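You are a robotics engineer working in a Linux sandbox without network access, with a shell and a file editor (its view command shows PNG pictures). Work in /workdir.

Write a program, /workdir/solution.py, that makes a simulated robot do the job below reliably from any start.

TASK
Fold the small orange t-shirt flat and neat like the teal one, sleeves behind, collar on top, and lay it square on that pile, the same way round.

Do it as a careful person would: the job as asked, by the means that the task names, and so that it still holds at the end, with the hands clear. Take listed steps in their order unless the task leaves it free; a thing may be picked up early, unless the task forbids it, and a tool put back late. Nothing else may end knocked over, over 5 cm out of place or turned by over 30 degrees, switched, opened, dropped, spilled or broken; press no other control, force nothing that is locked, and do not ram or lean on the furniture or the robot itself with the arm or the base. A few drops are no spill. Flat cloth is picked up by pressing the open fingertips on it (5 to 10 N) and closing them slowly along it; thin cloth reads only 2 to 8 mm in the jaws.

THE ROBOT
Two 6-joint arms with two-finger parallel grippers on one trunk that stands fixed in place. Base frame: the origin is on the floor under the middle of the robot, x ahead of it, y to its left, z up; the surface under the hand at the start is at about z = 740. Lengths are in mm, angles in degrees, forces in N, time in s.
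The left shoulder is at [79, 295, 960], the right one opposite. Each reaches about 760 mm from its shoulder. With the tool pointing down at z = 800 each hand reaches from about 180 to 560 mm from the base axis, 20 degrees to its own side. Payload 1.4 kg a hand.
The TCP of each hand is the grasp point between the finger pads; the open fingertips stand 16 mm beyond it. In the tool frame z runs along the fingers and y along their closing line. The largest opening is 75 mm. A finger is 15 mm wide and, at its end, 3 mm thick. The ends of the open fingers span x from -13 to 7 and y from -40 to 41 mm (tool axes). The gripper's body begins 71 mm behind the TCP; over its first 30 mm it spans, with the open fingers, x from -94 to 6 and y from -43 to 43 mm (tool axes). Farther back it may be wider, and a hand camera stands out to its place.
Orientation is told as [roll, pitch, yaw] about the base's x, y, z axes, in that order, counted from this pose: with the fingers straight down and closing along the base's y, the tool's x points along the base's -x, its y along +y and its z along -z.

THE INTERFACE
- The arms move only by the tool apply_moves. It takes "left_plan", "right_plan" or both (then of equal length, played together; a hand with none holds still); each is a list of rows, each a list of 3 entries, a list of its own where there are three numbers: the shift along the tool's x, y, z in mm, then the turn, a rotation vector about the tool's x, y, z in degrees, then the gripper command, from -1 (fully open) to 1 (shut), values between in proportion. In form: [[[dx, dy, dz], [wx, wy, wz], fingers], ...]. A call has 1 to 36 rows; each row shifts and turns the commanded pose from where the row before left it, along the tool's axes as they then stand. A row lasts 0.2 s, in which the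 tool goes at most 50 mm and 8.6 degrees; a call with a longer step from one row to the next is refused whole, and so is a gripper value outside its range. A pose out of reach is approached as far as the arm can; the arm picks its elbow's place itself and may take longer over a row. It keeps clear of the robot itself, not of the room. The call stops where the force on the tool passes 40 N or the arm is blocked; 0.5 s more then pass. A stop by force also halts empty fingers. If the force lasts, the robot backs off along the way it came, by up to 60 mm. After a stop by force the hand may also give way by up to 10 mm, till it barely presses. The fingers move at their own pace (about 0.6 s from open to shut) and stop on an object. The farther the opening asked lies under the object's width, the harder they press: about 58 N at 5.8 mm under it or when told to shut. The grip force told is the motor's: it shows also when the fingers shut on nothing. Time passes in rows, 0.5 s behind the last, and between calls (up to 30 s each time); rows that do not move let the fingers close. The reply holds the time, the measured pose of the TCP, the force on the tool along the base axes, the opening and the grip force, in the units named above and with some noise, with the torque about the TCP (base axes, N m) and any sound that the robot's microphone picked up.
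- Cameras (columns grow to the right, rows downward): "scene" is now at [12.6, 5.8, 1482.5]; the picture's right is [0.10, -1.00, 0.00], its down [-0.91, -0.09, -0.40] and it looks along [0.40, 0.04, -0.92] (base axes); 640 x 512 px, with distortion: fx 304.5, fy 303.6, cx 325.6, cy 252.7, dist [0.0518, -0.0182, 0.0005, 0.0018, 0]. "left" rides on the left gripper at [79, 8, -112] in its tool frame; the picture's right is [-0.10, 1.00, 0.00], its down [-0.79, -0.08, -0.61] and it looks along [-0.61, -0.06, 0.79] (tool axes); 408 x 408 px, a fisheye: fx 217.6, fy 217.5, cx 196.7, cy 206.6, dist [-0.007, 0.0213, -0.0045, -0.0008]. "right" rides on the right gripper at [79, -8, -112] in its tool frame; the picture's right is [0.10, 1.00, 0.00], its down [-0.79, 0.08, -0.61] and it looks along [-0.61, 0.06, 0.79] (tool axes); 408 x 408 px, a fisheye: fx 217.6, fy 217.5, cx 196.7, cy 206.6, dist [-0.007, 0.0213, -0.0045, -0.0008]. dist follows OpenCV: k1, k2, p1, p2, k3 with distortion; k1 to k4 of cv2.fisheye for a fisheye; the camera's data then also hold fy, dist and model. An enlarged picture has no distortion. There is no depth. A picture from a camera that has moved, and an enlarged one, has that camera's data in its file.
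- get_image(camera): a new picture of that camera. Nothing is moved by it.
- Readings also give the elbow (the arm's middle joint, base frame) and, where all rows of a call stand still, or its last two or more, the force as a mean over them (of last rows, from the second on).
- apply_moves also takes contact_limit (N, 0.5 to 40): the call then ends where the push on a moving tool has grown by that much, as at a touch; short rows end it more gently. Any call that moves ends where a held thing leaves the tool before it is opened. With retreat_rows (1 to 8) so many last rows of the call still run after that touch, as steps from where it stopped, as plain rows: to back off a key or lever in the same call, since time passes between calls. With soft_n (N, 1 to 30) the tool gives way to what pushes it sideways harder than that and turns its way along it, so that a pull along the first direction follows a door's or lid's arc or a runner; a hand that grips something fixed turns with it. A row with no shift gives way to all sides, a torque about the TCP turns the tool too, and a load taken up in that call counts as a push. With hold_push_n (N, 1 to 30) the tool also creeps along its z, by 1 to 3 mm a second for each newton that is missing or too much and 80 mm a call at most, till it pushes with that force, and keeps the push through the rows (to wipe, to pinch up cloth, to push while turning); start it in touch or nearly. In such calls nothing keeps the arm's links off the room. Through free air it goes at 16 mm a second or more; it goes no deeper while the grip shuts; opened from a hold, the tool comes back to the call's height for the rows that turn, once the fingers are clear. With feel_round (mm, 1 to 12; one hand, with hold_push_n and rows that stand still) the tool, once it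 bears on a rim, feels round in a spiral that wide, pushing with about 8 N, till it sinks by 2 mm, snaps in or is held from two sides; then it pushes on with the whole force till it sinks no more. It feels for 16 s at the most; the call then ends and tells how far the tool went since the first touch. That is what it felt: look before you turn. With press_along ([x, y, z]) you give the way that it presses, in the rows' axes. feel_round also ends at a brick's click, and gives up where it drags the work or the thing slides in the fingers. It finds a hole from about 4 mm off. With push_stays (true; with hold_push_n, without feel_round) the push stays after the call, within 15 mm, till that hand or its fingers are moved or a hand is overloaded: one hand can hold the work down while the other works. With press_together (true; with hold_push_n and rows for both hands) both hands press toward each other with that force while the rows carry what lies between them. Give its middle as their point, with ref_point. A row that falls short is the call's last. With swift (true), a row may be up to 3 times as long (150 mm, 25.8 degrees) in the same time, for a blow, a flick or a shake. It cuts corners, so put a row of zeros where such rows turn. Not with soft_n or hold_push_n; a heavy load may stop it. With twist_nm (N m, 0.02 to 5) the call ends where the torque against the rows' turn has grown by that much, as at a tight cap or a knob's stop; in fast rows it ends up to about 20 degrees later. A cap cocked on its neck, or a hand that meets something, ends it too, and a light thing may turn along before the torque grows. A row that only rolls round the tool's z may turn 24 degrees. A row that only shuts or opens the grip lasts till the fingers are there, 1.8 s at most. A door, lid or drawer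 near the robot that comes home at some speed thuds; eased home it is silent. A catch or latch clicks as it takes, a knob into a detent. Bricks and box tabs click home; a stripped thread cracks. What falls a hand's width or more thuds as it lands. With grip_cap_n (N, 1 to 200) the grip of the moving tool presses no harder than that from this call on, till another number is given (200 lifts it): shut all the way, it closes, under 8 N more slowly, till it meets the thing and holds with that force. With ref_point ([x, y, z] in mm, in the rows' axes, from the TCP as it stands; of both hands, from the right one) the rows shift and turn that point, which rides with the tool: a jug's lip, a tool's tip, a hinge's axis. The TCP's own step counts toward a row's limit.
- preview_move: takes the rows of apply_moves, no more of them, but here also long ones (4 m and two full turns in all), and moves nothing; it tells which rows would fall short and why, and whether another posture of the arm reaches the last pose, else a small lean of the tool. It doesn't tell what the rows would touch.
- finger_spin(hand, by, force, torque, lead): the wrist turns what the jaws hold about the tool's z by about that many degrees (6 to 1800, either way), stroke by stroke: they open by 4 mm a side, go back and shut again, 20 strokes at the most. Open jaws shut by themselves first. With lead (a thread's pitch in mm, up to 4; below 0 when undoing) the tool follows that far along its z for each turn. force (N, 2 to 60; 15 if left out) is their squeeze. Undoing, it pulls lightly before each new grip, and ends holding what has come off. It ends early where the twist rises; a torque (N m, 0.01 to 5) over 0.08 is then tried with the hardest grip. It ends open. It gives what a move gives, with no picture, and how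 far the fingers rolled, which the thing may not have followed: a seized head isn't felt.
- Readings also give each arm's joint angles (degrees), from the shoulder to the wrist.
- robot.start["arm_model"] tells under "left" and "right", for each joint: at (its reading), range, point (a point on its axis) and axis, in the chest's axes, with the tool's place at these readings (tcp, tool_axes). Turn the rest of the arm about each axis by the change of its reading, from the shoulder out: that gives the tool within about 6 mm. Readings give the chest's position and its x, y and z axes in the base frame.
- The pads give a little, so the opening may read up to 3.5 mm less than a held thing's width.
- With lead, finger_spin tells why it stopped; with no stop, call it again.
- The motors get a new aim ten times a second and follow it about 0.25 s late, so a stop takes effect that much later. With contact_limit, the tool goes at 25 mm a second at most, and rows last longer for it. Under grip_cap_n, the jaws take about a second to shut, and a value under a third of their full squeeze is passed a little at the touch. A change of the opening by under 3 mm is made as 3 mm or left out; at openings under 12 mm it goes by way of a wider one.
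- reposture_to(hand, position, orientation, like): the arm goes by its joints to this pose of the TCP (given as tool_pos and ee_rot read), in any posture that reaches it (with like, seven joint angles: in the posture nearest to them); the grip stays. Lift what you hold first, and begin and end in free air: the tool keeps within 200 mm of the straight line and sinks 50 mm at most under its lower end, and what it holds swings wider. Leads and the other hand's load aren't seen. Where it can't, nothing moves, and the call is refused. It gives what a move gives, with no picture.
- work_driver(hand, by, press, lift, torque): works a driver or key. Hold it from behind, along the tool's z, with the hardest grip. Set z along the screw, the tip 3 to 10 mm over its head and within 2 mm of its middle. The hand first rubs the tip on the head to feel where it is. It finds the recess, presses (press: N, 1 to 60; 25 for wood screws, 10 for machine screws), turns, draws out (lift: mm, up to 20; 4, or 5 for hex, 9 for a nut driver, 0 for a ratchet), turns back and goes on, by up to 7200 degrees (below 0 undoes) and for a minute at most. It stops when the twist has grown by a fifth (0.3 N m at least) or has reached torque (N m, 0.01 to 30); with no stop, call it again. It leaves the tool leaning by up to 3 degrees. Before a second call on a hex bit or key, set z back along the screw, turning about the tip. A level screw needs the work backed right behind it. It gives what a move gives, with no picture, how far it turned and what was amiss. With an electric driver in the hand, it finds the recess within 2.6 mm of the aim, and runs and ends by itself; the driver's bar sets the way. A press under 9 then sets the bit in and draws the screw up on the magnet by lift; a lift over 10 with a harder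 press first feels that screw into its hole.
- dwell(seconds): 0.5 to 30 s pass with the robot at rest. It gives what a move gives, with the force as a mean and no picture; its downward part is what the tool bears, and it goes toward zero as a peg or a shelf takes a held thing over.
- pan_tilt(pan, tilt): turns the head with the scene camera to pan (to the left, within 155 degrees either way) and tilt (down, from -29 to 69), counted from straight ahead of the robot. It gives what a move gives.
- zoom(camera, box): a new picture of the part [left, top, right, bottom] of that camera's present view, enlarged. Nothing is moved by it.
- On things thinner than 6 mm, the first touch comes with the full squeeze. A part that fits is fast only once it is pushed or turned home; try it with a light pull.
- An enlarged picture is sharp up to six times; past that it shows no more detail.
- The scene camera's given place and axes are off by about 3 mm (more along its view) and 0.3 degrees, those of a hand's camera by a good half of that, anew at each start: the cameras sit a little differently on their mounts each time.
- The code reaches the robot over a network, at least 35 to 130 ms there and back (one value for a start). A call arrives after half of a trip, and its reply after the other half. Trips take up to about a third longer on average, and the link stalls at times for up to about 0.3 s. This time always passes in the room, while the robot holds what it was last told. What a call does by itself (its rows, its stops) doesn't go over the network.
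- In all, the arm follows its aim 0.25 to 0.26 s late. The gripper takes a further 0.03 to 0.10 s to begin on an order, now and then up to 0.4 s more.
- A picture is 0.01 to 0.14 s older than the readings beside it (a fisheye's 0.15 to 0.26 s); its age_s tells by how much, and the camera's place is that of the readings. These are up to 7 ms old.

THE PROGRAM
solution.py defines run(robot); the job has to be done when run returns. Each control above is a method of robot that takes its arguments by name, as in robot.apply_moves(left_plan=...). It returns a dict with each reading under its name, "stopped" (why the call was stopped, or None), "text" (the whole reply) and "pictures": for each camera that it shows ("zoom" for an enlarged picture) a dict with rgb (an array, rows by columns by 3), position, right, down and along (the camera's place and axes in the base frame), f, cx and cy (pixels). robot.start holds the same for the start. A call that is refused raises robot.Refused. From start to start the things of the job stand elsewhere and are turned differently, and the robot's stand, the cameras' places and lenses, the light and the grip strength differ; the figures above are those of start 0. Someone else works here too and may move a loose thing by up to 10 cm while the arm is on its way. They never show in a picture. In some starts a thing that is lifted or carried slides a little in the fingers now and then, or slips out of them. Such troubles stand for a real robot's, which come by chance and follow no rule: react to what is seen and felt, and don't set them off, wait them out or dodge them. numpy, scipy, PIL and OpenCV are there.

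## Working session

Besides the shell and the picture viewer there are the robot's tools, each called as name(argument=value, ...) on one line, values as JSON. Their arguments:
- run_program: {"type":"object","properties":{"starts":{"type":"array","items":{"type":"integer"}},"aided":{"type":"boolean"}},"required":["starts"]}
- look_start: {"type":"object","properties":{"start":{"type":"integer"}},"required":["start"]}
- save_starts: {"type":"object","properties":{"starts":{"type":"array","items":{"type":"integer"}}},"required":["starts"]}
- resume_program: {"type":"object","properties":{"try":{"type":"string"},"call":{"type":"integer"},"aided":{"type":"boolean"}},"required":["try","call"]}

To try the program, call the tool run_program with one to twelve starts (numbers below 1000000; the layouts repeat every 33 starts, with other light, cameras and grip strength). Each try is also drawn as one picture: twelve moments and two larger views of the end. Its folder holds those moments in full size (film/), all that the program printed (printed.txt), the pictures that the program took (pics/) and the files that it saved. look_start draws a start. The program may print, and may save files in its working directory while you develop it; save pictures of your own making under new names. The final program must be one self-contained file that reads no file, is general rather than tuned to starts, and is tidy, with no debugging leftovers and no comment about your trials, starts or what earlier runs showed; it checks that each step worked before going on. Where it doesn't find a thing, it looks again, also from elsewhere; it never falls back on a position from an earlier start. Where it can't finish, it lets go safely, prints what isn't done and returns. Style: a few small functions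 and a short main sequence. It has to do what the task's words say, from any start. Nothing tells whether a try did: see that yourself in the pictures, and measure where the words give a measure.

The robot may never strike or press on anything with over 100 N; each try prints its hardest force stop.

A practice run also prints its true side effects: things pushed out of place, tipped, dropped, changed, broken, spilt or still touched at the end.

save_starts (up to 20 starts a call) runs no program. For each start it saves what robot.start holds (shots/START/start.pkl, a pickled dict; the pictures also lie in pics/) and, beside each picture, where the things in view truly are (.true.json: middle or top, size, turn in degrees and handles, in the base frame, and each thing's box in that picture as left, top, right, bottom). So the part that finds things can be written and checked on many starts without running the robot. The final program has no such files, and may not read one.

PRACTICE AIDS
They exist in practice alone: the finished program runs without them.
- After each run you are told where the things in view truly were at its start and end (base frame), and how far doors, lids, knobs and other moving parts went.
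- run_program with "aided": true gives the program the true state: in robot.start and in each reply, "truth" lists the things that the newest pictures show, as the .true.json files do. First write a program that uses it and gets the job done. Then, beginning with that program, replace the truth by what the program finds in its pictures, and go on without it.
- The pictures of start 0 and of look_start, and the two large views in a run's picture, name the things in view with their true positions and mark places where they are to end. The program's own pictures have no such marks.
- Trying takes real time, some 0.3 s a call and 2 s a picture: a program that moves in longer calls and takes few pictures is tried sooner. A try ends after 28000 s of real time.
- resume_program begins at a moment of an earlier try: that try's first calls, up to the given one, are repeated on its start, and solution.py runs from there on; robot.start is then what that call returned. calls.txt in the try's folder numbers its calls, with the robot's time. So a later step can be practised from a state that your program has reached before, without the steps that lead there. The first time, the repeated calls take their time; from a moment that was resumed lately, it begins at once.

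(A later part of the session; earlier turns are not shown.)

```bash
cd /workdir; cat dev/core.py
```

```text
"""Folds the orange t-shirt and lays it on the pile of folded shirts.

The shirt is slid into reach, both sides are folded onto its back and the collar half is turned over the hem half.
The pile is pushed to where both hands reach it, takes the packet and is pushed back to its place.
"""
from contextlib import suppress
from functools import partial
from itertools import product

import cv2
import numpy as np
from scipy.ndimage import binary_dilation, binary_erosion, binary_opening, distance_transform_edt
from scipy.optimize import least_squares
from scipy.spatial import cKDTree
from scipy.spatial.transform import Rotation

HANDS = ("left", "right")
SIDE = {"left": 1, "right": -1}
SHOULDER = {"left": np.array([60.0, 300.0, 960.0]), "right": np.array([60.0, -300.0, 960.0])}
TABLE = 740.0
UP = np.array([0.0, 0.0, 1.0])
DOWN = np.diag([-1.0, 1.0, -1.0])
TIP = 16.0  # from the TCP to the fingertips
OPENING = 33.0  # of the jaws, for a pinch

# Half of the shirt's outline: (distance from the hem, distance from the middle line).
PATTERN = [(0, 166), (263, 166), (247, 204), (337, 259), (400, 165), (440, 67), (450, 54), (439, 30), (435, 0)]
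LENGTH = 450.0
HEM_HALF = 208.0  # of the hem half, the length that shows while the collar half hangs over it


class Trouble(Exception):
    """A step did not work and cannot be mended."""


# ---------------------------------------------------------------- geometry

def unit(deg):
    return np.array([np.cos(np.radians(deg)), np.sin(np.radians(deg)), 0.0])


def normed(vectors):
    return vectors / np.maximum(np.linalg.norm(vectors, axis=-1, keepdims=True), 1e-9)


def heading(vec):
    return np.degrees(np.arctan2(vec[1], vec[0]))


def wrap(deg):
    return (deg + 180) % 360 - 180


def turn(axis, deg):
    return Rotation.from_rotvec(np.asarray(axis, float) * np.radians(deg)).as_matrix()


def tool(yaw, pitch=0.0, roll=0.0):
    """Tool axes; pitch points the fingers along the heading yaw, roll to the left of it."""
    return turn(UP, yaw) @ turn([1, 0, 0], roll) @ turn([0, 1, 0], -pitch) @ DOWN


class Frame:
    """Axes on the table: s runs toward a garment's collar, v to the left of that."""

    def __init__(self, origin, angle):
        self.origin, self.angle = np.array([origin[0], origin[1], TABLE]), angle
        self.s, self.v = unit(angle), unit(angle + 90)

    def at(self, s, v, z=0.0):
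        return self.origin + np.multiply(s, self.s) + v * self.v + z * UP

    def local(self, points):
        d = np.asarray(points)[..., :2] - self.origin[:2]
        return np.stack([d @ self.s[:2], d @ self.v[:2]], -1)


def joints(hand, tip, axes):
    """Stretch (mm) of the arm and its joint angles for a fingertip pose."""
    x, z = axes[:, 0], axes[:, 2]
    wrist = tip - 182.4 * z - 43.7 * x - SHOULDER[hand]
    out, side = unit(heading(wrist)), unit(heading(wrist) + 90)
    pitch = np.arctan2(z @ out, -z[2])
    r, h = wrist @ out - 20 - 74 * np.sin(pitch), wrist[2] + 74 * np.cos(pitch)
    bend = np.arccos(np.clip((r * r + h * h - 264.0 ** 2 - 252.3 ** 2) / (2 * 264.0 * 252.3), -1, 1))
    upper = np.arctan2(r, h) - np.arctan2(252.3 * np.sin(bend), 264.0 + 252.3 * np.cos(bend))
    elbow = bend + np.radians(13.8)
    rest = -out * np.cos(pitch) - UP * np.sin(pitch)
    spin = np.arctan2(np.cross(x, rest) @ z, rest @ x)
    return np.hypot(r, h), np.degrees([upper, elbow, np.pi - pitch - upper - elbow, np.arcsin(z @ side), spin])


def margin(hand, tip, axes):
    """How far a pose lies inside the arm's limits; negative when it is out of reach."""
    stretch, q = joints(hand, tip, axes)
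    return min((510 - stretch) / 2, *(np.array([118, 172, 88, 88, 118]) - np.abs(q)))


def lean(hand, tip, axes, about=None):
    """The axes, leaned outward (about a given line, if any) and twisted as little as is needed to reach the point."""
    side = unit(heading(tip - SHOULDER[hand]) - 90)
    about = side if about is None else about * np.sign(about @ side)
    options = []
    for angle in range(0, 71, 2):
        leaned = turn(about, angle) @ axes
        spin = joints(hand, tip, leaned)[1][-1]
        options.append(leaned @ turn(UP, spin - np.clip(spin, -112, 112)))
        if margin(hand, tip, options[-1]) >= 4:
            break
    return max(options, key=lambda o: margin(hand, tip, o))


def cheapest(hand, tip, options):
    """Of these (cost, axes), the cheapest axes with which the hand reaches the point."""
    return min(options, key=lambda o: o[0] + 20 * max(0, 4 - margin(hand, tip, o[1])))[1]


# ---------------------------------------------------------------- seeing

def project(pic, points):
    d = np.asarray(points, float) - pic["position"]
    depth = np.maximum(d @ pic["along"], 1.0)
    x, y = d @ pic["right"] / depth, d @ pic["down"] / depth
    k = pic.get("dist")
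    if pic.get("model") == "fisheye":
        r = np.hypot(x, y) + 1e-9
        t = np.arctan(r)
        scale = t * (1 + k[0] * t ** 2 + k[1] * t ** 4 + k[2] * t ** 6 + k[3] * t ** 8) / r
        x, y = x * scale, y * scale
    elif k is not None:
        r2 = np.minimum(x * x + y * y, 3.0)
        scale = 1 + k[0] * r2 + k[1] * r2 ** 2 + k[4] * r2 ** 3
        x, y = (x * scale + 2 * k[2] * x * y + k[3] * (r2 + 2 * x * x),
                y * scale + k[2] * (r2 + 2 * y * y) + 2 * k[3] * x * y)
    return np.stack([pic["f"] * x + pic["cx"], pic.get("fy", pic["f"]) * y + pic["cy"]], -1)


def sight_lines(pic, pixels):
    """Directions in which a hand's camera sees these pixels."""
    lens = np.array([[pic["f"], 0, pic["cx"]], [0, pic["fy"], pic["cy"]], [0, 0, 1.0]])
    flat = cv2.fisheye.undistortPoints(pixels[None].astype(float), lens, np.array(pic["dist"], float))[0]
    return normed(flat @ np.array([pic["right"], pic["down"]]) + pic["along"])


def balanced(pic):
    """The picture, smoothed and freed of its colour cast."""
    rgb = cv2.GaussianBlur(pic["rgb"].astype(np.float32), (0, 0), 0.7)
    pale = rgb.min(2)
    return rgb * (200 / rgb[pale >= np.percentile(pale, 90)].mean(0))


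def colours_at(pic, points):
    uv = project(pic, points).astype(np.float32)
    return cv2.remap(balanced(pic), uv[..., 0], uv[..., 1], cv2.INTER_LINEAR)


def top_view(pic, centre, half, height, step=1.0):
    """The picture as seen from above on a level plane; rows run along x, columns along y."""
    offsets = np.arange(-half, half + step / 2, step)
    x, y = np.meshgrid(centre[0] + offsets, centre[1] + offsets, indexing="ij")
    return colours_at(pic, np.dstack([x, y, np.full_like(x, TABLE + height)]))


def colour_mask(rgb, colour):
    r, g, b = np.moveaxis(rgb, -1, 0)
    if colour == "orange":
        return ((r - g) > 0.15 * (r + g) + 2) & ((r - b) > 0.25 * (r + b))
    return ((g - r) > 0.2 * (r + g) + 2) & (b > 0.7 * g)


def outline(pic, colour, centre, half, height, step=1.0):
    """Outline (base x, y) of the largest patch of that colour, or None."""
    mask = colour_mask(top_view(pic, centre, half, height, step), colour).astype(np.uint8)
    mask = cv2.morphologyEx(mask, cv2.MORPH_OPEN, np.ones((3, 3), np.uint8))
    mask = cv2.morphologyEx(mask, cv2.MORPH_CLOSE, np.ones((5, 5), np.uint8))
    found = max(cv2.findContours(mask, cv2.RETR_EXTERNAL, cv2.CHAIN_APPROX_NONE)[0], key=cv2.contourArea, default=None)
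    if found is None or cv2.contourArea(found) * step ** 2 < 3000:
        return None
    return found[:, 0, ::-1] * step - half + np.asarray(centre[:2], float)


def pattern(v_low=-300.0, v_high=300.0, s_low=0.0):
    """Points along the outline that the shirt has when it is folded at these lines."""
    half = np.array([(0, 0)] + PATTERN, float)
    corners = np.vstack([half, half[-2::-1] * [1, -1]])
    mask = np.zeros((480, 600), np.uint8)
    cv2.fillPoly(mask, [np.int32(corners[:, ::-1] + [300, 10])], 1)
    mask[:, :int(300 + v_low)] = mask[:, int(301 + v_high):] = mask[:int(10 + s_low)] = 0
    return cv2.findContours(mask, cv2.RETR_EXTERNAL, cv2.CHAIN_APPROX_NONE)[0][0][:, 0, ::-1] - [10.0, 300.0]


def fit(model, points, angles):
    """The frame that lays the model outline best on the points, and the mean gap left."""
    tree, points, results = cKDTree(model), points[::3], []
    for angle in angles:
        frame = Frame(points.mean(0) - turn(UP, angle)[:2, :2] @ model.mean(0), angle)
        for _ in range(40):
            gap, nearest = tree.query(frame.local(points))
            weight = 1 / (1 + (gap / 8) ** 2)
            a, b = (p - np.average(p, 0, weight) for p in (model[nearest], points))
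            angle = np.degrees(np.arctan2(weight @ (a[:, 0] * b[:, 1] - a[:, 1] * b[:, 0]), weight @ (a * b).sum(1)))
            frame = Frame(np.average(points - model[nearest] @ turn(UP, angle)[:2, :2].T, 0, weight), angle)
        results.append((frame, gap.mean()))
    return min(results, key=lambda r: r[1])


def edge(local, axis, sign, low, high):
    """Offset and slope of the outline's outermost side along that axis, between low and high on the other."""
    other = local[:, 1 - axis]
    spots = [x for x in np.arange(low, high + 1, 6.0) if np.any(np.abs(other - x) < 3)]
    if len(spots) < 4:
        raise Trouble("an edge of the cloth is not where it should be")
    reach = [sign * np.max(sign * local[np.abs(other - x) < 3, axis]) for x in spots]
    return np.poly1d(np.polyfit(spots, reach, 1))


# ---------------------------------------------------------------- moving

class Arms:
    """Moves the fingertips through absolute poses and keeps track of what was commanded."""

    PARK = {"left": (np.array([270.0, 440.0, 980.0]), tool(25)), "right": (np.array([130.0, -600.0, 980.0]), tool(-70))}

    def __init__(self, robot):
        self.robot, self.reply = robot, robot.start
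        self.aim = {h: self.pose(h) for h in HANDS}
        self.opening = {h: self.width(h) for h in HANDS}
        self.scene, self.seen, self.astray = None, {}, set()
        self.drift, self.drifts = np.zeros(2), {h: [] for h in HANDS}

    def pose(self, hand):
        axes = Rotation.from_euler("xyz", self.reply[hand + "_ee_rot"], degrees=True).as_matrix() @ DOWN
        return np.array(self.reply[hand + "_tool_pos"]) + TIP * axes[:, 2], axes

    def width(self, hand):
        return self.reply[hand + "_grip_width"]

    def rows(self, hand, count, tip, axes, opening=None):
        start, now = self.aim[hand]
        spin = Rotation.from_matrix(now.T @ axes).as_rotvec() / count
        self.opening[hand] = self.opening[hand] if opening is None else opening
        grip, rows = float(np.clip(1 - self.opening[hand] / 37.5, -1, 1)), []
        for _ in range(count):
            then = now @ Rotation.from_rotvec(spin).as_matrix()
            shift = (tip - start) / count - TIP * (then[:, 2] - now[:, 2])
            rows.append([(now.T @ shift).tolist(), np.degrees(spin).tolist(), grip])
            now = then
        self.aim[hand] = (np.array(tip, float), axes)
        return rows

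    def move(self, paths, step=45.0, **options):
        """paths: for each hand a list of (fingertip, axes[, opening]). False if the move was stopped."""
        plans, pace = {h: [] for h in paths}, 3 if options.get("swift") else 1
        for goals in zip(*paths.values()):
            count = 1
            for hand, (tip, axes, *_) in zip(paths, goals):
                swing = np.degrees(Rotation.from_matrix(self.aim[hand][1].T @ axes).magnitude())
                count = max(count, int(np.ceil(max(np.linalg.norm(tip - self.aim[hand][0]) / step, swing / 8.4) / pace)))
            for hand, goal in zip(paths, goals):
                plans[hand] += self.rows(hand, count, *goal)
        for i in range(0, max(map(len, plans.values())), 36):
            self.reply = self.robot.apply_moves(**{h + "_plan": p[i:i + 36] for h, p in plans.items()}, **options)
            if self.reply["stopped"] or "out of reach" in self.reply["text"]:
                self.aim.update({h: self.pose(h) for h in paths})
                self.astray.update(paths)
                return False
        return True

    def shift(self, shifts, step=45.0, **options):
        return self.move({h: [(self.aim[h][0] + d, self.aim[h][1])] for h, d in shifts.items()}, step, **options)

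    def draw(self, shifts, step, about=None):
        """Like shift, but the hands lean as far as the way asks for."""
        ends = {h: self.aim[h][0] + d for h, d in shifts.items()}
        return self.move({h: [(p, lean(h, p, self.aim[h][1], about))] for h, p in ends.items()}, step)

    def grip(self, hands, opening):
        """Opens or shuts the jaws and waits for them."""
        self.move({h: [(*self.aim[h], opening)] * (1 if opening else 2) for h in hands}, grip_cap_n=30)

    def holding(self, hands=HANDS, least=1.3):
        return min(self.width(h) for h in hands) > least

    def press(self, hands, firm):
        """Lowers the fingertips onto the work till the soft joints have given way by a set amount."""
        self.shift({h: UP * (TABLE - 2 - self.aim[h][0][2]) for h in hands}, step=12)
        self.bear(hands, firm)
        self.bear(hands, firm)

    def bear(self, hands, firm):
        """Presses the hands down farther where they bear too lightly."""
        give = {h: firm * (2 + np.linalg.norm((self.aim[h][0] - SHOULDER[h])[:2]) / 25) for h in hands}
        more = {h: self.aim[h][0][2] - max(self.pose(h)[0][2] - give[h], TABLE - 38) for h in hands}
        if max(more.values()) >= 2:
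            self.shift({h: -UP * max(more[h], 0) for h in hands}, step=12)

    def lift(self, hands, height):
        """Raises the fingertips that much above where they bear."""
        self.shift({h: UP * (self.pose(h)[0][2] + height - self.aim[h][0][2]) for h in hands})

    def leave(self, hands=HANDS, height=100.0):
        """Takes the hands straight up and out of the camera's view."""
        self.draw({h: UP * max(TABLE + height - self.aim[h][0][2], 1.0) for h in hands}, 30)
        self.swing({h: self.PARK[h] for h in hands})
        for hand in sorted(self.astray.intersection(hands)):
            tip, axes = self.aim[hand] = self.PARK[hand]
            angles = Rotation.from_matrix(axes @ DOWN).as_euler("xyz", degrees=True)
            self.reply = self.robot.reposture_to(hand=hand, position=list(tip - TIP * axes[:, 2]), orientation=list(angles))
            self.astray.remove(hand)

    def swing(self, goals, opening=None):
        """Takes the hands through free air to the poses, each on a curve round its own shoulder."""
        paths = {}
        for hand, (tip, axes) in goals.items():
            (a, start), base = self.aim[hand], SHOULDER[hand]
            polar = np.array([[np.linalg.norm((p - base)[:2]), heading(p - base), p[2] - base[2]] for p in (a, tip)])
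            spin = Rotation.from_matrix((turn(UP, -polar[0, 1]) @ start).T @ turn(UP, -polar[1, 1]) @ axes).as_rotvec()
            paths[hand] = []
            for t in (0.25, 0.5, 0.75, 1.0):
                r, bearing, z = polar[0] + t * (polar[1] - polar[0])
                p = base + r * unit(bearing) + z * UP
                o = turn(UP, bearing - polar[0, 1]) @ start @ Rotation.from_rotvec(t * spin).as_matrix()
                paths[hand].append((p, lean(hand, p, o), opening[hand] if isinstance(opening, dict) else opening))
        return self.move(paths)

    def approach(self, poses, opening, height):
        """Brings the fingertips from above to that height over the poses; False if stopped or if the work was moved."""
        if not self.swing({h: (p + 100 * UP, axes) for h, (p, axes) in poses.items()}, opening) or self.disturbed():
            return False
        return self.move({h: [(p + height * UP, lean(h, p + height * UP, axes, axes[:, 1]))] for h, (p, axes) in poses.items()})

    def disturbed(self):
        """Whether a garment that was looked at since the last approach now shows well outside its place."""
        pic, half, step, strays = self.picture("scene"), 400, 4.0, 0
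        while self.seen:
            colour, (points, height) = self.seen.popitem()
            now, before = (colour_mask(top_view(p, points.mean(0), half, height, step), colour) for p in (pic, self.scene))
            known = [np.int32(np.round((points - points.mean(0) + half) / step))[:, ::-1].copy()]
            away = step * distance_transform_edt(cv2.fillPoly(np.ones(now.shape, np.uint8), known, 0))
            strays += binary_opening(now & ~before & (away > 8) & (away < 60), np.ones((3, 3))).sum()
        return strays > 40

    def picture(self, camera):
        return self.robot.get_image(camera=camera)["pictures"][camera]

    def close_up(self, centre, half, height=0.0):
        self.scene = self.scene or self.picture("scene")
        uv = project(self.scene, [[centre[0] + i, centre[1] + j, TABLE + height] for i in (-half, half) for j in (-half, half)])
        box = np.clip([uv.min(0), uv.max(0)], 0, np.array(self.scene["rgb"].shape[1::-1]) - 1)
        return self.robot.zoom(camera="scene", box=[int(x) for x in box.ravel()])["pictures"]["zoom"]


def find(arms, colour, height):
    """Outline of the garment of that colour, from a wide and a close look, shifted to where the hands have found things."""
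    arms.drift = np.mean([np.mean(d, 0) if d else np.zeros(2) for d in arms.drifts.values()], 0)
    for pan in (None, 20, -35, -5):
        if pan is not None:
            arms.robot.pan_tilt(pan=pan, tilt=62)
        arms.scene = arms.picture("scene")
        rough = outline(arms.scene, colour, (500, -100), 750, height, step=4.0)
        if rough is not None:
            centre, half = (rough.max(0) + rough.min(0)) / 2, np.ceil(np.ptp(rough, axis=0).max() / 2 + 30)
            fine = outline(arms.close_up(centre, half, height), colour, centre, half, height)
            if fine is not None:
                arms.seen[colour] = (fine, height)
                return fine + arms.drift
    raise Trouble(f"the {colour} shirt is not in view")


def hand_error(pic, tip, points):
    """Shift and turn from the read to the true pose of a hand that stands on the flat shirt, or None.

    They are those that lay the cloth's border in the hand's own picture best on its known outline."""
    rgb, block = balanced(pic), np.ones((3, 3))
    cloth = binary_opening(colour_mask(rgb, "orange"), block)
    hidden = binary_dilation(binary_opening(~cloth & (rgb.mean(2) < 75), block), block, iterations=4)
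    border = np.argwhere(cloth & ~binary_erosion(cloth, block, border_value=1) & ~hidden)[::2, ::-1]
    if len(border) < 30:
        return None
    lines, model = sight_lines(pic, border), np.c_[points - tip[:2], np.zeros(len(points))]

    def gaps(error):
        tilt = Rotation.from_rotvec(error[2:], degrees=True)
        rays, known = tilt.apply(lines), normed(model - tilt.apply(pic["position"] - tip) - [*error[:2], 0])
        normals = normed(np.cross(np.roll(known, 4, 0), np.roll(known, -4, 0)))
        return pic["f"] * np.sum(rays * normals[cKDTree(known).query(rays)[1]], 1)

    def cost(error, scale):
        gap = gaps(error)
        return np.append(gap / (1 + (gap / scale) ** 2) ** 0.3, 0.3 * error[2:])

    error = np.zeros(5)
    for scale in (15, 5, 1.5):
        error = least_squares(cost, error, args=(scale,), max_nfev=20).x
    if np.mean(np.abs(gaps(error)) < 3) < 0.7 or np.linalg.norm(error[:2]) > 35:
        return None
    return np.append(error[:2], 0), Rotation.from_rotvec(error[2:], degrees=True).as_matrix()


def cloth_end(pic, tip, line):
    """How far the cloth reaches along that line from between the fingertips, by the hand's own picture, or None."""
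    along, up = np.meshgrid(np.arange(-16.0, 40), np.arange(-4.0, 8))
    seen = colours_at(pic, tip + along[..., None] * line - up[..., None] * np.asarray(pic["down"]))
    cloth = binary_opening(colour_mask(seen, "orange"), np.ones((2, 2)))
    return along[cloth].max() if cloth.any() else None
```

```bash
cd /workdir; cat dev/steps.py
```

```text
# ---------------------------------------------------------------- pinching

def by_outline(arms, hand, spot, points):
    """What a hand on the flat shirt lacks to its spot, and the slope of the line between its fingertips."""
    tip, axes = arms.pose(hand)
    error = hand_error(arms.picture(hand), tip, points)
    if error is None:
        return spot - tip, 0.0
    arms.drifts[hand].append(arms.drift - error[0][:2])
    return spot - tip - error[0], (error[1] @ axes)[2, 1]


def by_edge(arms, hand, spot, outward, reach):
    """What a hand lacks along its closing line for the cloth to reach so far toward its outer finger."""
    tip, axes = arms.pose(hand)
    line = axes[:, 1] * np.sign(axes[:, 1] @ outward[hand])
    seen = cloth_end(arms.picture(hand), tip, line)
    return line * ((spot - tip) @ line if seen is None else np.clip(seen - reach, -12, 12)), 0.0


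def pinch(arms, poses, height, firm, guide):
    """Sets the open fingertips level on the cloth, as the guide corrects them, and pinches it up.

    Gives each hand's offset from its pose, or None if a hand holds nothing."""
    if not arms.approach(poses, OPENING, height + 15):
        return None
    aims = {h: (2 * p - arms.pose(h)[0], arms.aim[h][1]) for h, (p, _) in poses.items()}
    for last in (False, False, True):
        arms.move({h: [(np.append(p[:2], arms.aim[h][0][2]), axes)] for h, (p, axes) in aims.items()})
        arms.press(list(aims), firm)
        errors, aims = {h: guide(arms, h, poses[h][0]) for h in aims}, {}
        for hand, (miss, slope) in errors.items():
            tip, axes = arms.aim[hand]
            if not last and (np.linalg.norm(miss[:2]) > 3.5 or abs(slope) > 0.022):
                levelled = [turn(np.cross(UP, axes[:, 1]), np.degrees(slope) * share) @ axes for share in (1, 0.7, 0.4, 0)]
                aims[hand] = (tip + miss, cheapest(hand, poses[hand][0] + miss + height * UP, enumerate(levelled)))
        if not aims:
            break
        arms.lift(aims, height)
    offsets = {h: (arms.pose(h)[0] - p) * [1, 1, 0] for h, (p, _) in poses.items()}
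    for hand in HANDS:
        arms.grip([hand], 0)
        if not arms.holding([hand]):
            break
    else:
        arms.lift(HANDS, 14)
    if arms.holding():
        return offsets
    arms.grip(HANDS, OPENING)


def progress(arms, paths):
    """Index of the point of the paths at which the hands stand."""
    return int(np.argmin([np.linalg.norm(p - arms.pose("left")[0]) for p, _ in paths["left"]]))


def follow(arms, paths, step=45.0):
    """Takes the pinched cloth along the paths, going on after a stop; False if it slipped from a hand."""
    if not arms.move(paths, step) and arms.reply["stopped"] and arms.holding(least=0.6):
        arms.move({h: path[progress(arms, paths):] for h, path in paths.items()}, step)
    return arms.holding(least=0.6)


# ---------------------------------------------------------------- folding

def half_width(s):
    """Half the width of the folded strip; it tapers, since the collar end spreads when it is turned over."""
    return np.interp(s, [0, LENGTH], [85, 81])


def slide(arms, frame, goal, spots, points, spread, low):
    """Presses both hands on the shirt and slides it from one frame to the other, keeping its outline beyond low."""
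    swing, middle = wrap(goal.angle - frame.angle), np.mean(spots, 0)
    start, end = frame.at(*middle), goal.at(*middle)
    shares = np.linspace(0, 1, int(max(abs(swing) / 7, np.linalg.norm(end - start) / 25, 2)) + 2)
    centres = [start + t * (end - start) for t in shares]
    for t, centre in zip(shares[1:], centres[1:]):
        centre[:2] = np.maximum(centre[:2], low - ((points - start[:2]) @ turn(UP, swing * t)[:2, :2].T).min(0))
    paths = {}
    for hand, spot in zip(HANDS, spots):
        arm = frame.at(*spot) - start
        tips = [c + turn(UP, swing * t) @ (arm + spread * min(4 * t, 1) * normed(arm)) for c, t in zip(centres, shares)]
        yaw = min(heading(tips[len(tips) // 2] - SHOULDER[hand]) + swing / 2, 0) - swing
        paths[hand] = [(p, lean(hand, p, tool(yaw + swing * t))) for p, t in zip(tips, shares)]
    if arms.approach({h: path[0] for h, path in paths.items()}, 0, 35):
        arms.press(HANDS, 0.8)
        for i in range(1, len(shares), 4):
            arms.move({h: [(np.append(p[:2], arms.aim[h][0][2]), axes) for p, axes in paths[h][i:i + 4]] for h in HANDS})
            if i + 4 < len(shares):
                arms.bear(HANDS, 0.8)
        lag = {h: (arms.aim[h][0] - arms.pose(h)[0]) * [1, 1, 0] for h in HANDS}
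        arms.shift(lag, step=20)
        arms.shift({h: 30 * UP - lag[h] for h in HANDS}, step=20)
    arms.leave()


def survey(arms, model):
    """The frame and outline of the orange shirt, which must have the shape of the model."""
    points = find(arms, "orange", 3 if np.ptp(model[:, 1]) > 250 else 7)
    frame, gap = fit(model, points, range(0, 360, 30) if np.ptp(model[:, 1]) > 450 else range(-15, 136, 30))
    if gap > 13:
        raise Trouble("the shirt does not lie as it should for the next fold")
    return frame, points


def bring(arms, model, goal, spots, spread, low):
    """Slides the shirt till it lies at the goal, with the hands at these spots of it; gives its frame and outline."""
    for attempt in range(5):
        frame, points = survey(arms, model)
        swing = wrap(goal.angle - frame.angle)
        off = max(abs(swing) / 7, np.linalg.norm(frame.at(LENGTH / 2, 0) - goal.at(LENGTH / 2, 0)) / 30)
        if off < (1 if attempt < 3 else 1.7):
            return frame, points
        across = 140 * unit(90 - swing / 2 - frame.angle)[:2]
        slide(arms, frame, goal, spots or [(245, 0) + across, (245, 0) - across], points, spread, low)
    raise Trouble("the shirt could not be slid into place")


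def lay_over(arms, paths, wipes, about=None, mend=None):
    """Takes the pinched cloth along the paths and wipes it off the fingers; after an early slip lays it back.

    mend, if given, corrects the last stretch of the paths."""
    held = follow(arms, {h: path[:-4] if mend else path for h, path in paths.items()})
    if held and mend:
        follow(arms, mend({h: path[-5:] for h, path in paths.items()}))
    reached = progress(arms, paths)
    over = held or reached > len(paths["left"]) / 2
    if not held:
        arms.move({h: path[reached:] if over else path[reached::-1] for h, path in paths.items()})
    arms.grip(HANDS, 14 if over else OPENING)
    if over:
        arms.draw(wipes, 15, about)
        arms.draw(dict.fromkeys(HANDS, 35 * UP), 20, about)
        arms.grip(HANDS, 75)
    return over


def fold_side(arms, frame, points, side, attempt):
    """Folds one side over with its sleeve, a hand at the cuff and a hand at the hem.

    The hand at the cuff ends upright, since a cuff can stay hooked on a leaning finger."""
    local = frame.local(points)
    seam = side * edge(local, 1, side, 15, 90)(14)
    hem = edge(local, 0, -1, *sorted((side * 110, side * 155)))(side * 150)
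    depth = np.max(side * local[:, 1]) - 5
    cuff = local[side * local[:, 1] > depth, 0]
    spots = {"left": ((cuff.min() + cuff.max()) / 2, depth), "right": (hem + 14, seam - 4)}
    poses, paths = {}, {}
    for hand, (s, v) in spots.items():
        line = half_width(s) + 6 if side > 0 else 2 * half_width(s) - edge(local, 1, 1, 20, 400)(s)
        start = frame.at(s, side * (v - OPENING / 2))
        end = frame.at(s, side * (2 * (line + 7) - v + OPENING), 18 if side < 0 and hand == "left" else 14)
        tips = [start + (end - start) * (1 - np.cos(a)) / 2 + UP * (0.7 * (v - OPENING - line) * np.sin(a) + 8 * (0 < a < 2))
                for a in np.linspace(0, np.pi, 13)]
        axes = max((tool(frame.angle + a) for a in (0, 180)),
                   key=lambda o: min(margin(hand, start, o) - 7, *(margin(hand, p, o) for p in tips)))
        poses[hand], *paths[hand] = [(p + 3 * axes[:, 0], axes) for p in tips]
    offsets = pinch(arms, poses, 16, 1.1 + 0.12 * attempt, partial(by_outline, points=points))
    if offsets is None:
        return False
    paths = {h: [(p + offsets[h], lean(h, p + offsets[h], axes, frame.s)) for p, axes in paths[h]] for h in HANDS}
    wipes = {"left": -side * (90 if side > 0 else 60) * frame.v, "right": -side * 25 * frame.v}
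    if not lay_over(arms, paths, wipes, frame.s):
        return False
    tip, axes = paths["left"][-1]
    rise = (tip + wipes["left"] + 80 * UP, tip + wipes["left"] / 5 + 130 * UP)
    arms.move({"left": [(p, lean("left", p, axes, frame.s)) for p in rise]}, 25)
    return True


def onto_hem(arms, frame, paths):
    """The rest of the paths, turned and shifted to lay the collar evenly on the hem half as that now lies."""
    points = find(arms, "orange", 8)
    hem = edge(frame.local(points), 0, -1, -45, 45)
    swing = np.clip(-np.degrees(np.arctan(hem[1])), -20, 20)
    lower = Frame(frame.at(hem(0), 0), frame.angle + swing)
    local, spin = lower.local(points), turn(UP, swing)
    middle = np.mean([edge(local, 1, side, 10, 40)(25) for side in (1, -1)])
    now, end = (np.mean([path[i][0] for path in paths.values()], 0) for i in (0, -1))
    slack = np.clip(2 * (local[:, 0].max() - HEM_HALF), -12, 25)
    goal = lower.at(lower.local(now)[0] + (end - now) @ frame.s - slack, np.clip(middle - 5, -25, 25), end[2] - TABLE)
    return {h: [(goal + spin @ (p - end), spin @ axes) for p, axes in path[1:]] for h, path in paths.items()}


def fold_collar(arms, frame, points, attempt):
    """Takes the strip by its shoulders and folds the collar half over onto the hem half.

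    On the way it swings to the left, so that the sleeve hanging under it comes down inside the packet."""
    local = frame.local(points)
    line = (edge(local, 0, -1, -70, 70)(0) + LENGTH - 20) / 2
    poses, paths, wipes, outward = {}, {}, {}, {}
    for hand, side in SIDE.items():
        out = unit(side * 50)[:2]
        inner = np.array([LENGTH - 23, edge(local, 1, side, 330, 410)(415)]) - out * (OPENING + 1)
        start, end = frame.at(*inner + out * OPENING / 2), frame.at(2 * line - inner[0] + 22, inner[1] + side * 8, 26)
        path = []
        for t in np.linspace(0, 1, 21):
            p = start + (end - start) * (1 - np.cos(np.pi * t)) / 2 + UP * 0.8 * (inner[0] - line) * np.sin(np.pi * t)
            p = p + frame.v * np.interp(t, [0, 0.45, 0.7, 1], [0, 35, 35, 0])
            yaw = frame.angle - side * np.interp(t, [0, 0.5, 1], [40, 90, 110])
            towards = frame.angle - side * np.interp(t, [0, 0.4], [40, 90])
            axes = turn(unit(towards - 90), 34) @ tool(yaw)
            axes = lean(hand, p, axes, None if t else axes[:, 1])
            path.append((p + 3 * axes[:, 0], axes))
        (tip, axes), *paths[hand] = path
        poses[hand] = (tip - 9 * frame.s + side * 3 * frame.v, axes)
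        wipes[hand], outward[hand] = -40 * unit(frame.angle - side * 28), unit(frame.angle + side * 50)
    if pinch(arms, poses, 22, 0.9, partial(by_edge, outward=outward, reach=16 + 2 * attempt)) is None:
        return False
    return lay_over(arms, paths, wipes, mend=partial(onto_hem, arms, frame))


def fold(arms, name, how, **place):
    """Brings the shirt into place and makes a fold; looks and tries again where the cloth was not taken."""
    for attempt in range(4):
        done = how(arms, *bring(arms, **place), attempt=attempt)
        arms.leave()
        if done:
            return
    raise Trouble(f"the {name} is not folded over")


def fold_shirt(arms):
    """Folds both sides onto the back and then the collar half onto the hem half, clear of the pile."""
    clear = find(arms, "teal", 36)[:, 1].max() + 30
    y, half = max(-155, clear + 20), half_width(LENGTH / 2)
    fold(arms, "first side", partial(fold_side, side=1),
         model=pattern(), goal=Frame((495, y), 90), spots=None, spread=4, low=(-np.inf, clear))
    fold(arms, "second side", partial(fold_side, side=-1),
         model=pattern(v_high=half), goal=Frame((323, y), 90), spots=[(340, 30), (70, 30)], spread=0, low=(-np.inf, clear))
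    fold(arms, "collar half", fold_collar,
         model=pattern(-half, half), goal=Frame((226, 10), -2), spots=[(380, 0), (50, 0)], spread=2, low=(215, clear))


# ---------------------------------------------------------------- stacking

def rectangle(points, near=0.0):
    """Frame at the middle of a folded shirt, its s pointing roughly along the heading near, and its size."""
    frame = Frame(points.mean(0), near + (cv2.minAreaRect(points.astype(np.float32))[2] - near + 45) % 90 - 45)
    left, right = (edge(frame.local(points), 1, side, -65, 75) for side in (1, -1))
    frame = Frame(frame.at(0, (left(0) + right(0)) / 2), frame.angle + np.degrees(np.arctan((left[1] + right[1]) / 2)))
    local = frame.local(points)
    return Frame(frame.at((local[:, 0].max() + local[:, 0].min()) / 2, 0), frame.angle), np.ptp(local, axis=0)


def push_pose(tip, yaw):
    """Pose of the right hand with the flat side of its fingers to a thing behind that heading, their tips leading."""
    options = [(abs(a + 10) + 3 * abs(b), tool(yaw, a, b)) for a in range(-25, 21, 5) for b in range(-24, 25, 3)]
    return tip, cheapest("right", tip, options)


def push(arms, pile, goal):
    """Pushes the pile toward the goal, with both open fingers at the foot of one of its long sides."""
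    most = abs(goal.origin[1] - pile.origin[1]) / 3
    swing = np.clip(goal.angle - pile.angle, -most, most)
    along, aside = Frame(pile.origin, pile.angle + swing / 2).local(goal.origin)
    way = np.sign(aside if abs(aside) > 15 else -400 - pile.origin[1])
    along += 0.4 * way * swing - 5
    ahead = max(abs(aside), abs(aside) / 2 + (abs(along) > 30) * min(abs(along), 60), 1)
    across = -way * np.clip(1.5 * along, -0.6 * ahead, 0.6 * ahead)
    spot = np.clip(-(across * 95 + 95 ** 2 * np.radians(swing)) / ahead, -60, 60)
    midway, path = Frame(pile.origin, pile.angle + 90 * way + swing / 2), []
    for t, gap, z in [(0, 46, 13), (0, 20, 13)] + [(t, 0, 8) for t in np.linspace(0, 1, 7)] + [(1, 35, 22)]:
        frame = Frame(midway.at(t * ahead, t * across), pile.angle + 90 * way + t * swing)
        path.append(push_pose(frame.at(-91 - gap, spot, z), frame.angle + 180))
    opening = 11 / max(11 / 75, *(abs(axes[2, 1]) for _, axes in path))
    path = [(tip + UP * abs(axes[2, 1]) * opening / 4, axes) for tip, axes in path]
    if arms.approach({"right": path[0]}, opening, 25) and arms.move({"right": path[:2]}, step=10):
        sag = UP * np.clip((arms.aim["right"][0] - arms.pose("right")[0])[2], -12, 8)
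        if arms.move({"right": [(path[2][0] + sag, path[2][1])]}, step=6):
            arms.move({"right": [(tip + sag, axes) for tip, axes in path[3:-1]]}, step=22)
        arms.draw({"right": path[-1][0] - path[-2][0]}, 15)
    arms.leave(["right"], 150)


def spare(packet, pile):
    """How far a pile lies inside the region where both hands can lay a shirt on it, clear of the packet's outline."""
    stretch = np.linalg.norm((pile.at(95, 72) - SHOULDER["left"])[:2])
    twist = pile.angle - heading(pile.at(-125, -72) - SHOULDER["right"])
    gap = (np.abs(pile.local(packet[::8])) - [115, 95]).max(1).min()
    return min(700 - stretch, 3 * (40 - twist), pile.origin[0] - 365, gap - 20)


def workplace(packet, pile, pushes):
    """The place within that region to which the pile is pushed most easily, or None if it lies there."""
    def effort(work):
        along, aside = Frame(pile.origin, (pile.angle + work.angle) / 2).local(work.origin)
        swing, room = abs(work.angle - pile.angle), spare(packet, work)
        hard = 20 * max(0, swing - abs(aside) / 4) + 10 * max(0, abs(along) - abs(aside) / 3)
        return abs(aside) + 4 * abs(along) + 2 * swing + hard + 15 * max(0, 22 - room) + 100 * max(0, 8 - room)

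    if spare(packet, pile) < -4 * pushes:
        places = product(range(360, 541, 10), range(-340, -199, 10), range(-16, 21, 4))
        return min((Frame((x, y), angle) for x, y, angle in places), key=effort)


def way_home(home, pile, pushes):
    """Where to push the pile so that it lies at home again, as nearly as the wrist can turn, or None if it does."""
    if np.linalg.norm(pile.origin - home.origin) > 22 + 3 * pushes or abs(pile.angle - home.angle) > 19 + pushes:
        most = max(home.angle - 14, 43 + heading(home.origin - SHOULDER["right"]))
        return Frame(home.origin, min(home.angle + 0.2 * (pile.angle - home.angle), most))


def move_pile(arms, colour, height, goal):
    """Pushes the pile, topped by the shirt of that colour, till goal asks for no more; gives that shirt's frame and size."""
    near = 0
    for pushes in range(7):
        frame, size = rectangle(find(arms, colour, height), near)
        place = goal(frame, pushes)
        if place is None:
            return frame, size
        push(arms, frame, place)
        near = place.angle
    raise Trouble("the pile could not be pushed into place")


def corner_pose(hand, tip, angle, inward):
    """Pose of a hand on a corner of the packet's fold: closing across the fold, leaning away from the other hand."""
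    options = [(abs(a) + b + c, turn(unit(angle - 90), b) @ tool(angle - SIDE[hand] * (90 - c), inward + a))
               for a, b, c in product(range(-12, 13, 3), range(0, 31, 5), (0, 10, 20))]
    axes = cheapest(hand, tip, options)
    return tip + 3 * axes[:, 0], axes


def squared(arms, pile, hands):
    """The frame between the hands, shifted to centre the front of the trailing packet and turned to centre its tail."""
    try:
        local = pile.local(find(arms, "orange", 60))
        off = (edge(local, 1, 1, -100, 20) + edge(local, 1, -1, -100, 20)) / 2 - 3
    except Trouble:
        return hands
    return Frame(hands.at(0, np.clip(-1.15 * off(40), -25, 25)), hands.angle + np.clip(0.35 * off(-85), -8, 8))


def carry(arms, points, pile, length, attempt):
    """Takes the packet by the corners of its fold and draws it up onto the pile, its collar end trailing."""
    box, size = rectangle(points)
    if size[0] > length + 50:
        raise Trouble("the shirt is not folded in half")
    local = box.local(points)
    crease = edge(local, 0, 1, -70, 70)
    left, right = edge(local, 1, 1, 30, 95)(95) - 22, edge(local, 1, -1, 30, 95)(95) + 15
    spots = {h: box.at(crease(v) - 15, v) for h, v in zip(HANDS, (left, right))}
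    start = Frame((spots["left"] + spots["right"]) / 2, heading(spots["left"] - spots["right"]) - 90)
    end, span, high = Frame(pile.at(length / 2 - 14, 0), pile.angle), (left - right) / 2 + 3, 105

    def through(frame, way, leans=(48, 18)):
        return follow(arms, {h: [corner_pose(h, frame.at(s, v + SIDE[h] * span, z), frame.angle, inward) for s, v, z in way]
                             for h, inward in zip(HANDS, leans)}, 20)

    poses = {h: corner_pose(h, spots[h], box.angle, inward) for h, inward in zip(HANDS, (38, 25))}
    if pinch(arms, poses, 26, 0.95, partial(by_edge, outward=dict.fromkeys(HANDS, box.s), reach=13 + 3 * attempt)) is None:
        return False
    s, v = end.local(start.at(-83, 0))
    up = [(-15, 0, 55), (-45, 0, 95), (-83, 0, high)]
    behind = [(min(s, 22 - length), min(v, span + 105), high), (min(s, -length), 0, high)]
    onto = [(-160, 0, high), (-100, 0, high), (-42, 0, high), (-25, 0, 80)]
    laid = through(start, up, (38, 25)) and through(end, behind) and through(end, onto)
    if laid:
        end = squared(arms, pile, end)
        laid = through(end, [(-8, 0, 78), (0, 0, 66), (2, 0, 58)])
    if not laid:
        arms.draw({h: 70 * end.s + UP * (TABLE + 60 - arms.aim[h][0][2]) for h in HANDS}, 20)
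    for hand in HANDS:
        arms.lift([hand], 8)
        arms.grip([hand], 28)
        arms.draw({hand: SIDE[hand] * 35 * end.v + 5 * end.s + 20 * UP}, 12)
    return laid


def check(arms, pile, size):
    """Measures the laid shirt against the one under it and tells what is amiss."""
    points = find(arms, "orange", 54)
    under = outline(arms.scene, "teal", pile.origin, 250, 36, step=2.0)
    local = pile.local(points if under is None else np.vstack([points, under + arms.drift]))
    own = rectangle(points, pile.angle)[1]
    off = np.abs([local.min(0) + size / 2, local.max(0) - size / 2, own - size]).max()
    if off > 25:
        print(f"Not done: the shirt is on the pile, but its size or an edge is {off:.0f} mm off")


def stack(arms):
    """Pushes the pile into reach of both hands, lays the packet on it and pushes the pile back to where it was."""
    top = ("teal", 36)
    home = rectangle(find(arms, *top))[0]
    try:
        for attempt in range(4):
            pile, size = move_pile(arms, *top, partial(workplace, find(arms, "orange", 14)))
            laid = carry(arms, find(arms, "orange", 14), pile, size[0], attempt)
            arms.leave(height=170)
            if laid:
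                top = ("orange", 54)
                return check(arms, pile, size)
        raise Trouble("the folded shirt is not on the pile")
    finally:
        move_pile(arms, *top, partial(way_home, home))


def run(robot):
    arms = Arms(robot)
    try:
        robot.pan_tilt(pan=-5, tilt=62)
        arms.leave(height=220)
        fold_shirt(arms)
        stack(arms)
    except (Trouble, robot.Refused) as trouble:
        print("Not done:", trouble)
        with suppress(robot.Refused):
            arms.grip(HANDS, OPENING)
            arms.leave()
```

```bash
cd /workdir; diff dev/final_077.py dev/final_084.py; cat dev/fin.py; cat dev/home.py | head -40
```

```text
490c490
<         yaw = heading(tips[len(tips) // 2] - SHOULDER[hand]) - swing / 2
---
>         yaw = min(heading(tips[len(tips) // 2] - SHOULDER[hand]) + swing / 2, 0) - swing
546c546,548
<     """Folds one side over with its sleeve, a hand at the cuff and a hand at the hem."""
---
>     """Folds one side over with its sleeve, a hand at the cuff and a hand at the hem.
> 
>     The hand at the cuff ends upright, since a cuff can stay hooked on a leaning finger."""
567c569,575
<     return lay_over(arms, paths, {"left": -side * 60 * frame.v, "right": -side * 25 * frame.v}, frame.s)
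---
>     wipes = {"left": -side * (90 if side > 0 else 60) * frame.v, "right": -side * 25 * frame.v}
>     if not lay_over(arms, paths, wipes, frame.s):
>         return False
>     tip, axes = paths["left"][-1]
>     rise = (tip + wipes["left"] + 80 * UP, tip + wipes["left"] / 5 + 130 * UP)
>     arms.move({"left": [(p, lean("left", p, axes, frame.s)) for p in rise]}, 25)
>     return True
657c665
<     along += 0.5 * way * swing - 5
---
>     along += 0.4 * way * swing - 5
659c667
<     across = -way * np.clip(1.3 * along, -0.6 * ahead, 0.6 * ahead)
---
>     across = -way * np.clip(1.5 * along, -0.6 * ahead, 0.6 * ahead)
675,676c683,684
< def spare(pile):
<     """How far a pile lies inside the region where both hands can lay a shirt on it, clear of the packet."""
---
> def spare(packet, pile):
>     """How far a pile lies inside the region where both hands can lay a shirt on it, clear of the packet's outline."""
679c687,688
<     return min(700 - stretch, 3 * (40 - twist), pile.origin[0] - 365, -105 - max(pile.at(s, 95)[1] for s in (-115, 115)))
---
>     gap = (np.abs(pile.local(packet[::8])) - [115, 95]).max(1).min()
>     return min(700 - stretch, 3 * (40 - twist), pile.origin[0] - 365, gap - 20)
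682c691
< def workplace(pile, pushes):
---
> def workplace(packet, pile, pushes):
686c695
<         swing, room = abs(work.angle - pile.angle), spare(work)
---
>         swing, room = abs(work.angle - pile.angle), spare(packet, work)
690c699
<     if spare(pile) < -4 * pushes:
---
>     if spare(packet, pile) < -4 * pushes:
772c781,783
<     local, own = pile.local(points), rectangle(points, pile.angle)[1]
---
>     under = outline(arms.scene, "teal", pile.origin, 250, 36, step=2.0)
>     local = pile.local(points if under is None else np.vstack([points, under + arms.drift]))
>     own = rectangle(points, pile.angle)[1]
784c795
<             pile, size = move_pile(arms, *top, workplace)
---
>             pile, size = move_pile(arms, *top, partial(workplace, find(arms, "orange", 14)))
# usage: fin.py run : laid shirt against the teal one, from the pictures alone
from util import *
exec(open('/workdir/dev/core.py').read()+open('/workdir/dev/steps.py').read())
for d in sorted(glob.glob(f'/workdir/runs/{sys.argv[1]}_start*')):
    fs=sorted(glob.glob(d+'/pics/*_zoom.png')); kinds=[]
    for f in fs:
        p=load(f); b=balanced(p); h,w=b.shape[:2]; c=b[h//3:2*h//3,w//3:2*w//3]
        kinds.append(colour_mask(c,'teal').mean()>0.6)
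    i=max(k for k,t in enumerate(kinds) if t)
    def rect(f,col,h,near=0):
        p=load(f); r=outline(p,col,(450,-300),500,h,4.0); c=(r.max(0)+r.min(0))/2; o=outline(p,col,c,200,h); return o,rectangle(o,near)
    try:
        _,(pile,size)=rect(fs[i],'teal',36); o,(box,own)=rect(fs[i+3],'orange',54,pile.angle); l=pile.local(o)
        print(d.split('start')[-1],'teal',size.round(),'own',own.round(),'mid',pile.local(box.origin).round(),'ang %.1f'%(box.angle-pile.angle),'edges',(l.min(0)+size/2).round(),(l.max(0)-size/2).round(),'pushes home',len(fs)-i-5,repr(open(d+'/printed.txt').read()[:100]))
    except Exception as e: print(d,'??',e,repr(open(d+'/printed.txt').read()[:100]))
from util import *
import pickle
exec(open('/workdir/dev/core.py').read()+open('/workdir/dev/steps.py').read())
for run in sys.argv[1].split(','):
  for d in sorted(glob.glob(f'/workdir/runs/{run}_start*')):
    fs=sorted(glob.glob(d+'/pics/*_zoom.png')); T=[]
    for i,f in enumerate(fs):
        p=load(f); b=balanced(p); h,w=b.shape[:2]; c=b[h//3:2*h//3,w//3:2*w//3]
        if i>=2 and colour_mask(c,'teal').mean()>0.6: T.append(i)
    if not T: continue
    def rect(f,col,h,near=0):
        p=load(f); r=outline(p,col,(450,-300),500,h,4.0); c=(r.max(0)+r.min(0))/2; return rectangle(outline(p,col,c,200,h),near)[0]
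    home=rect(fs[T[0]],'teal',36); F=[rect(f,'orange',54) for f in fs[T[-1]+4:]]
    s=d.split('start')[-1]+" home [%.0f %.0f %.0f]"%(*home.origin[:2],home.angle)
    for k,f in enumerate(F):
        s+=" | %s %.0f"%((f.origin-home.origin)[:2].round().astype(int),f.angle-home.angle)
        g=way_home(home,f,k)
        if g is not None: s+=" ->%.0f"%(g.angle-home.angle)
    print(s)
```

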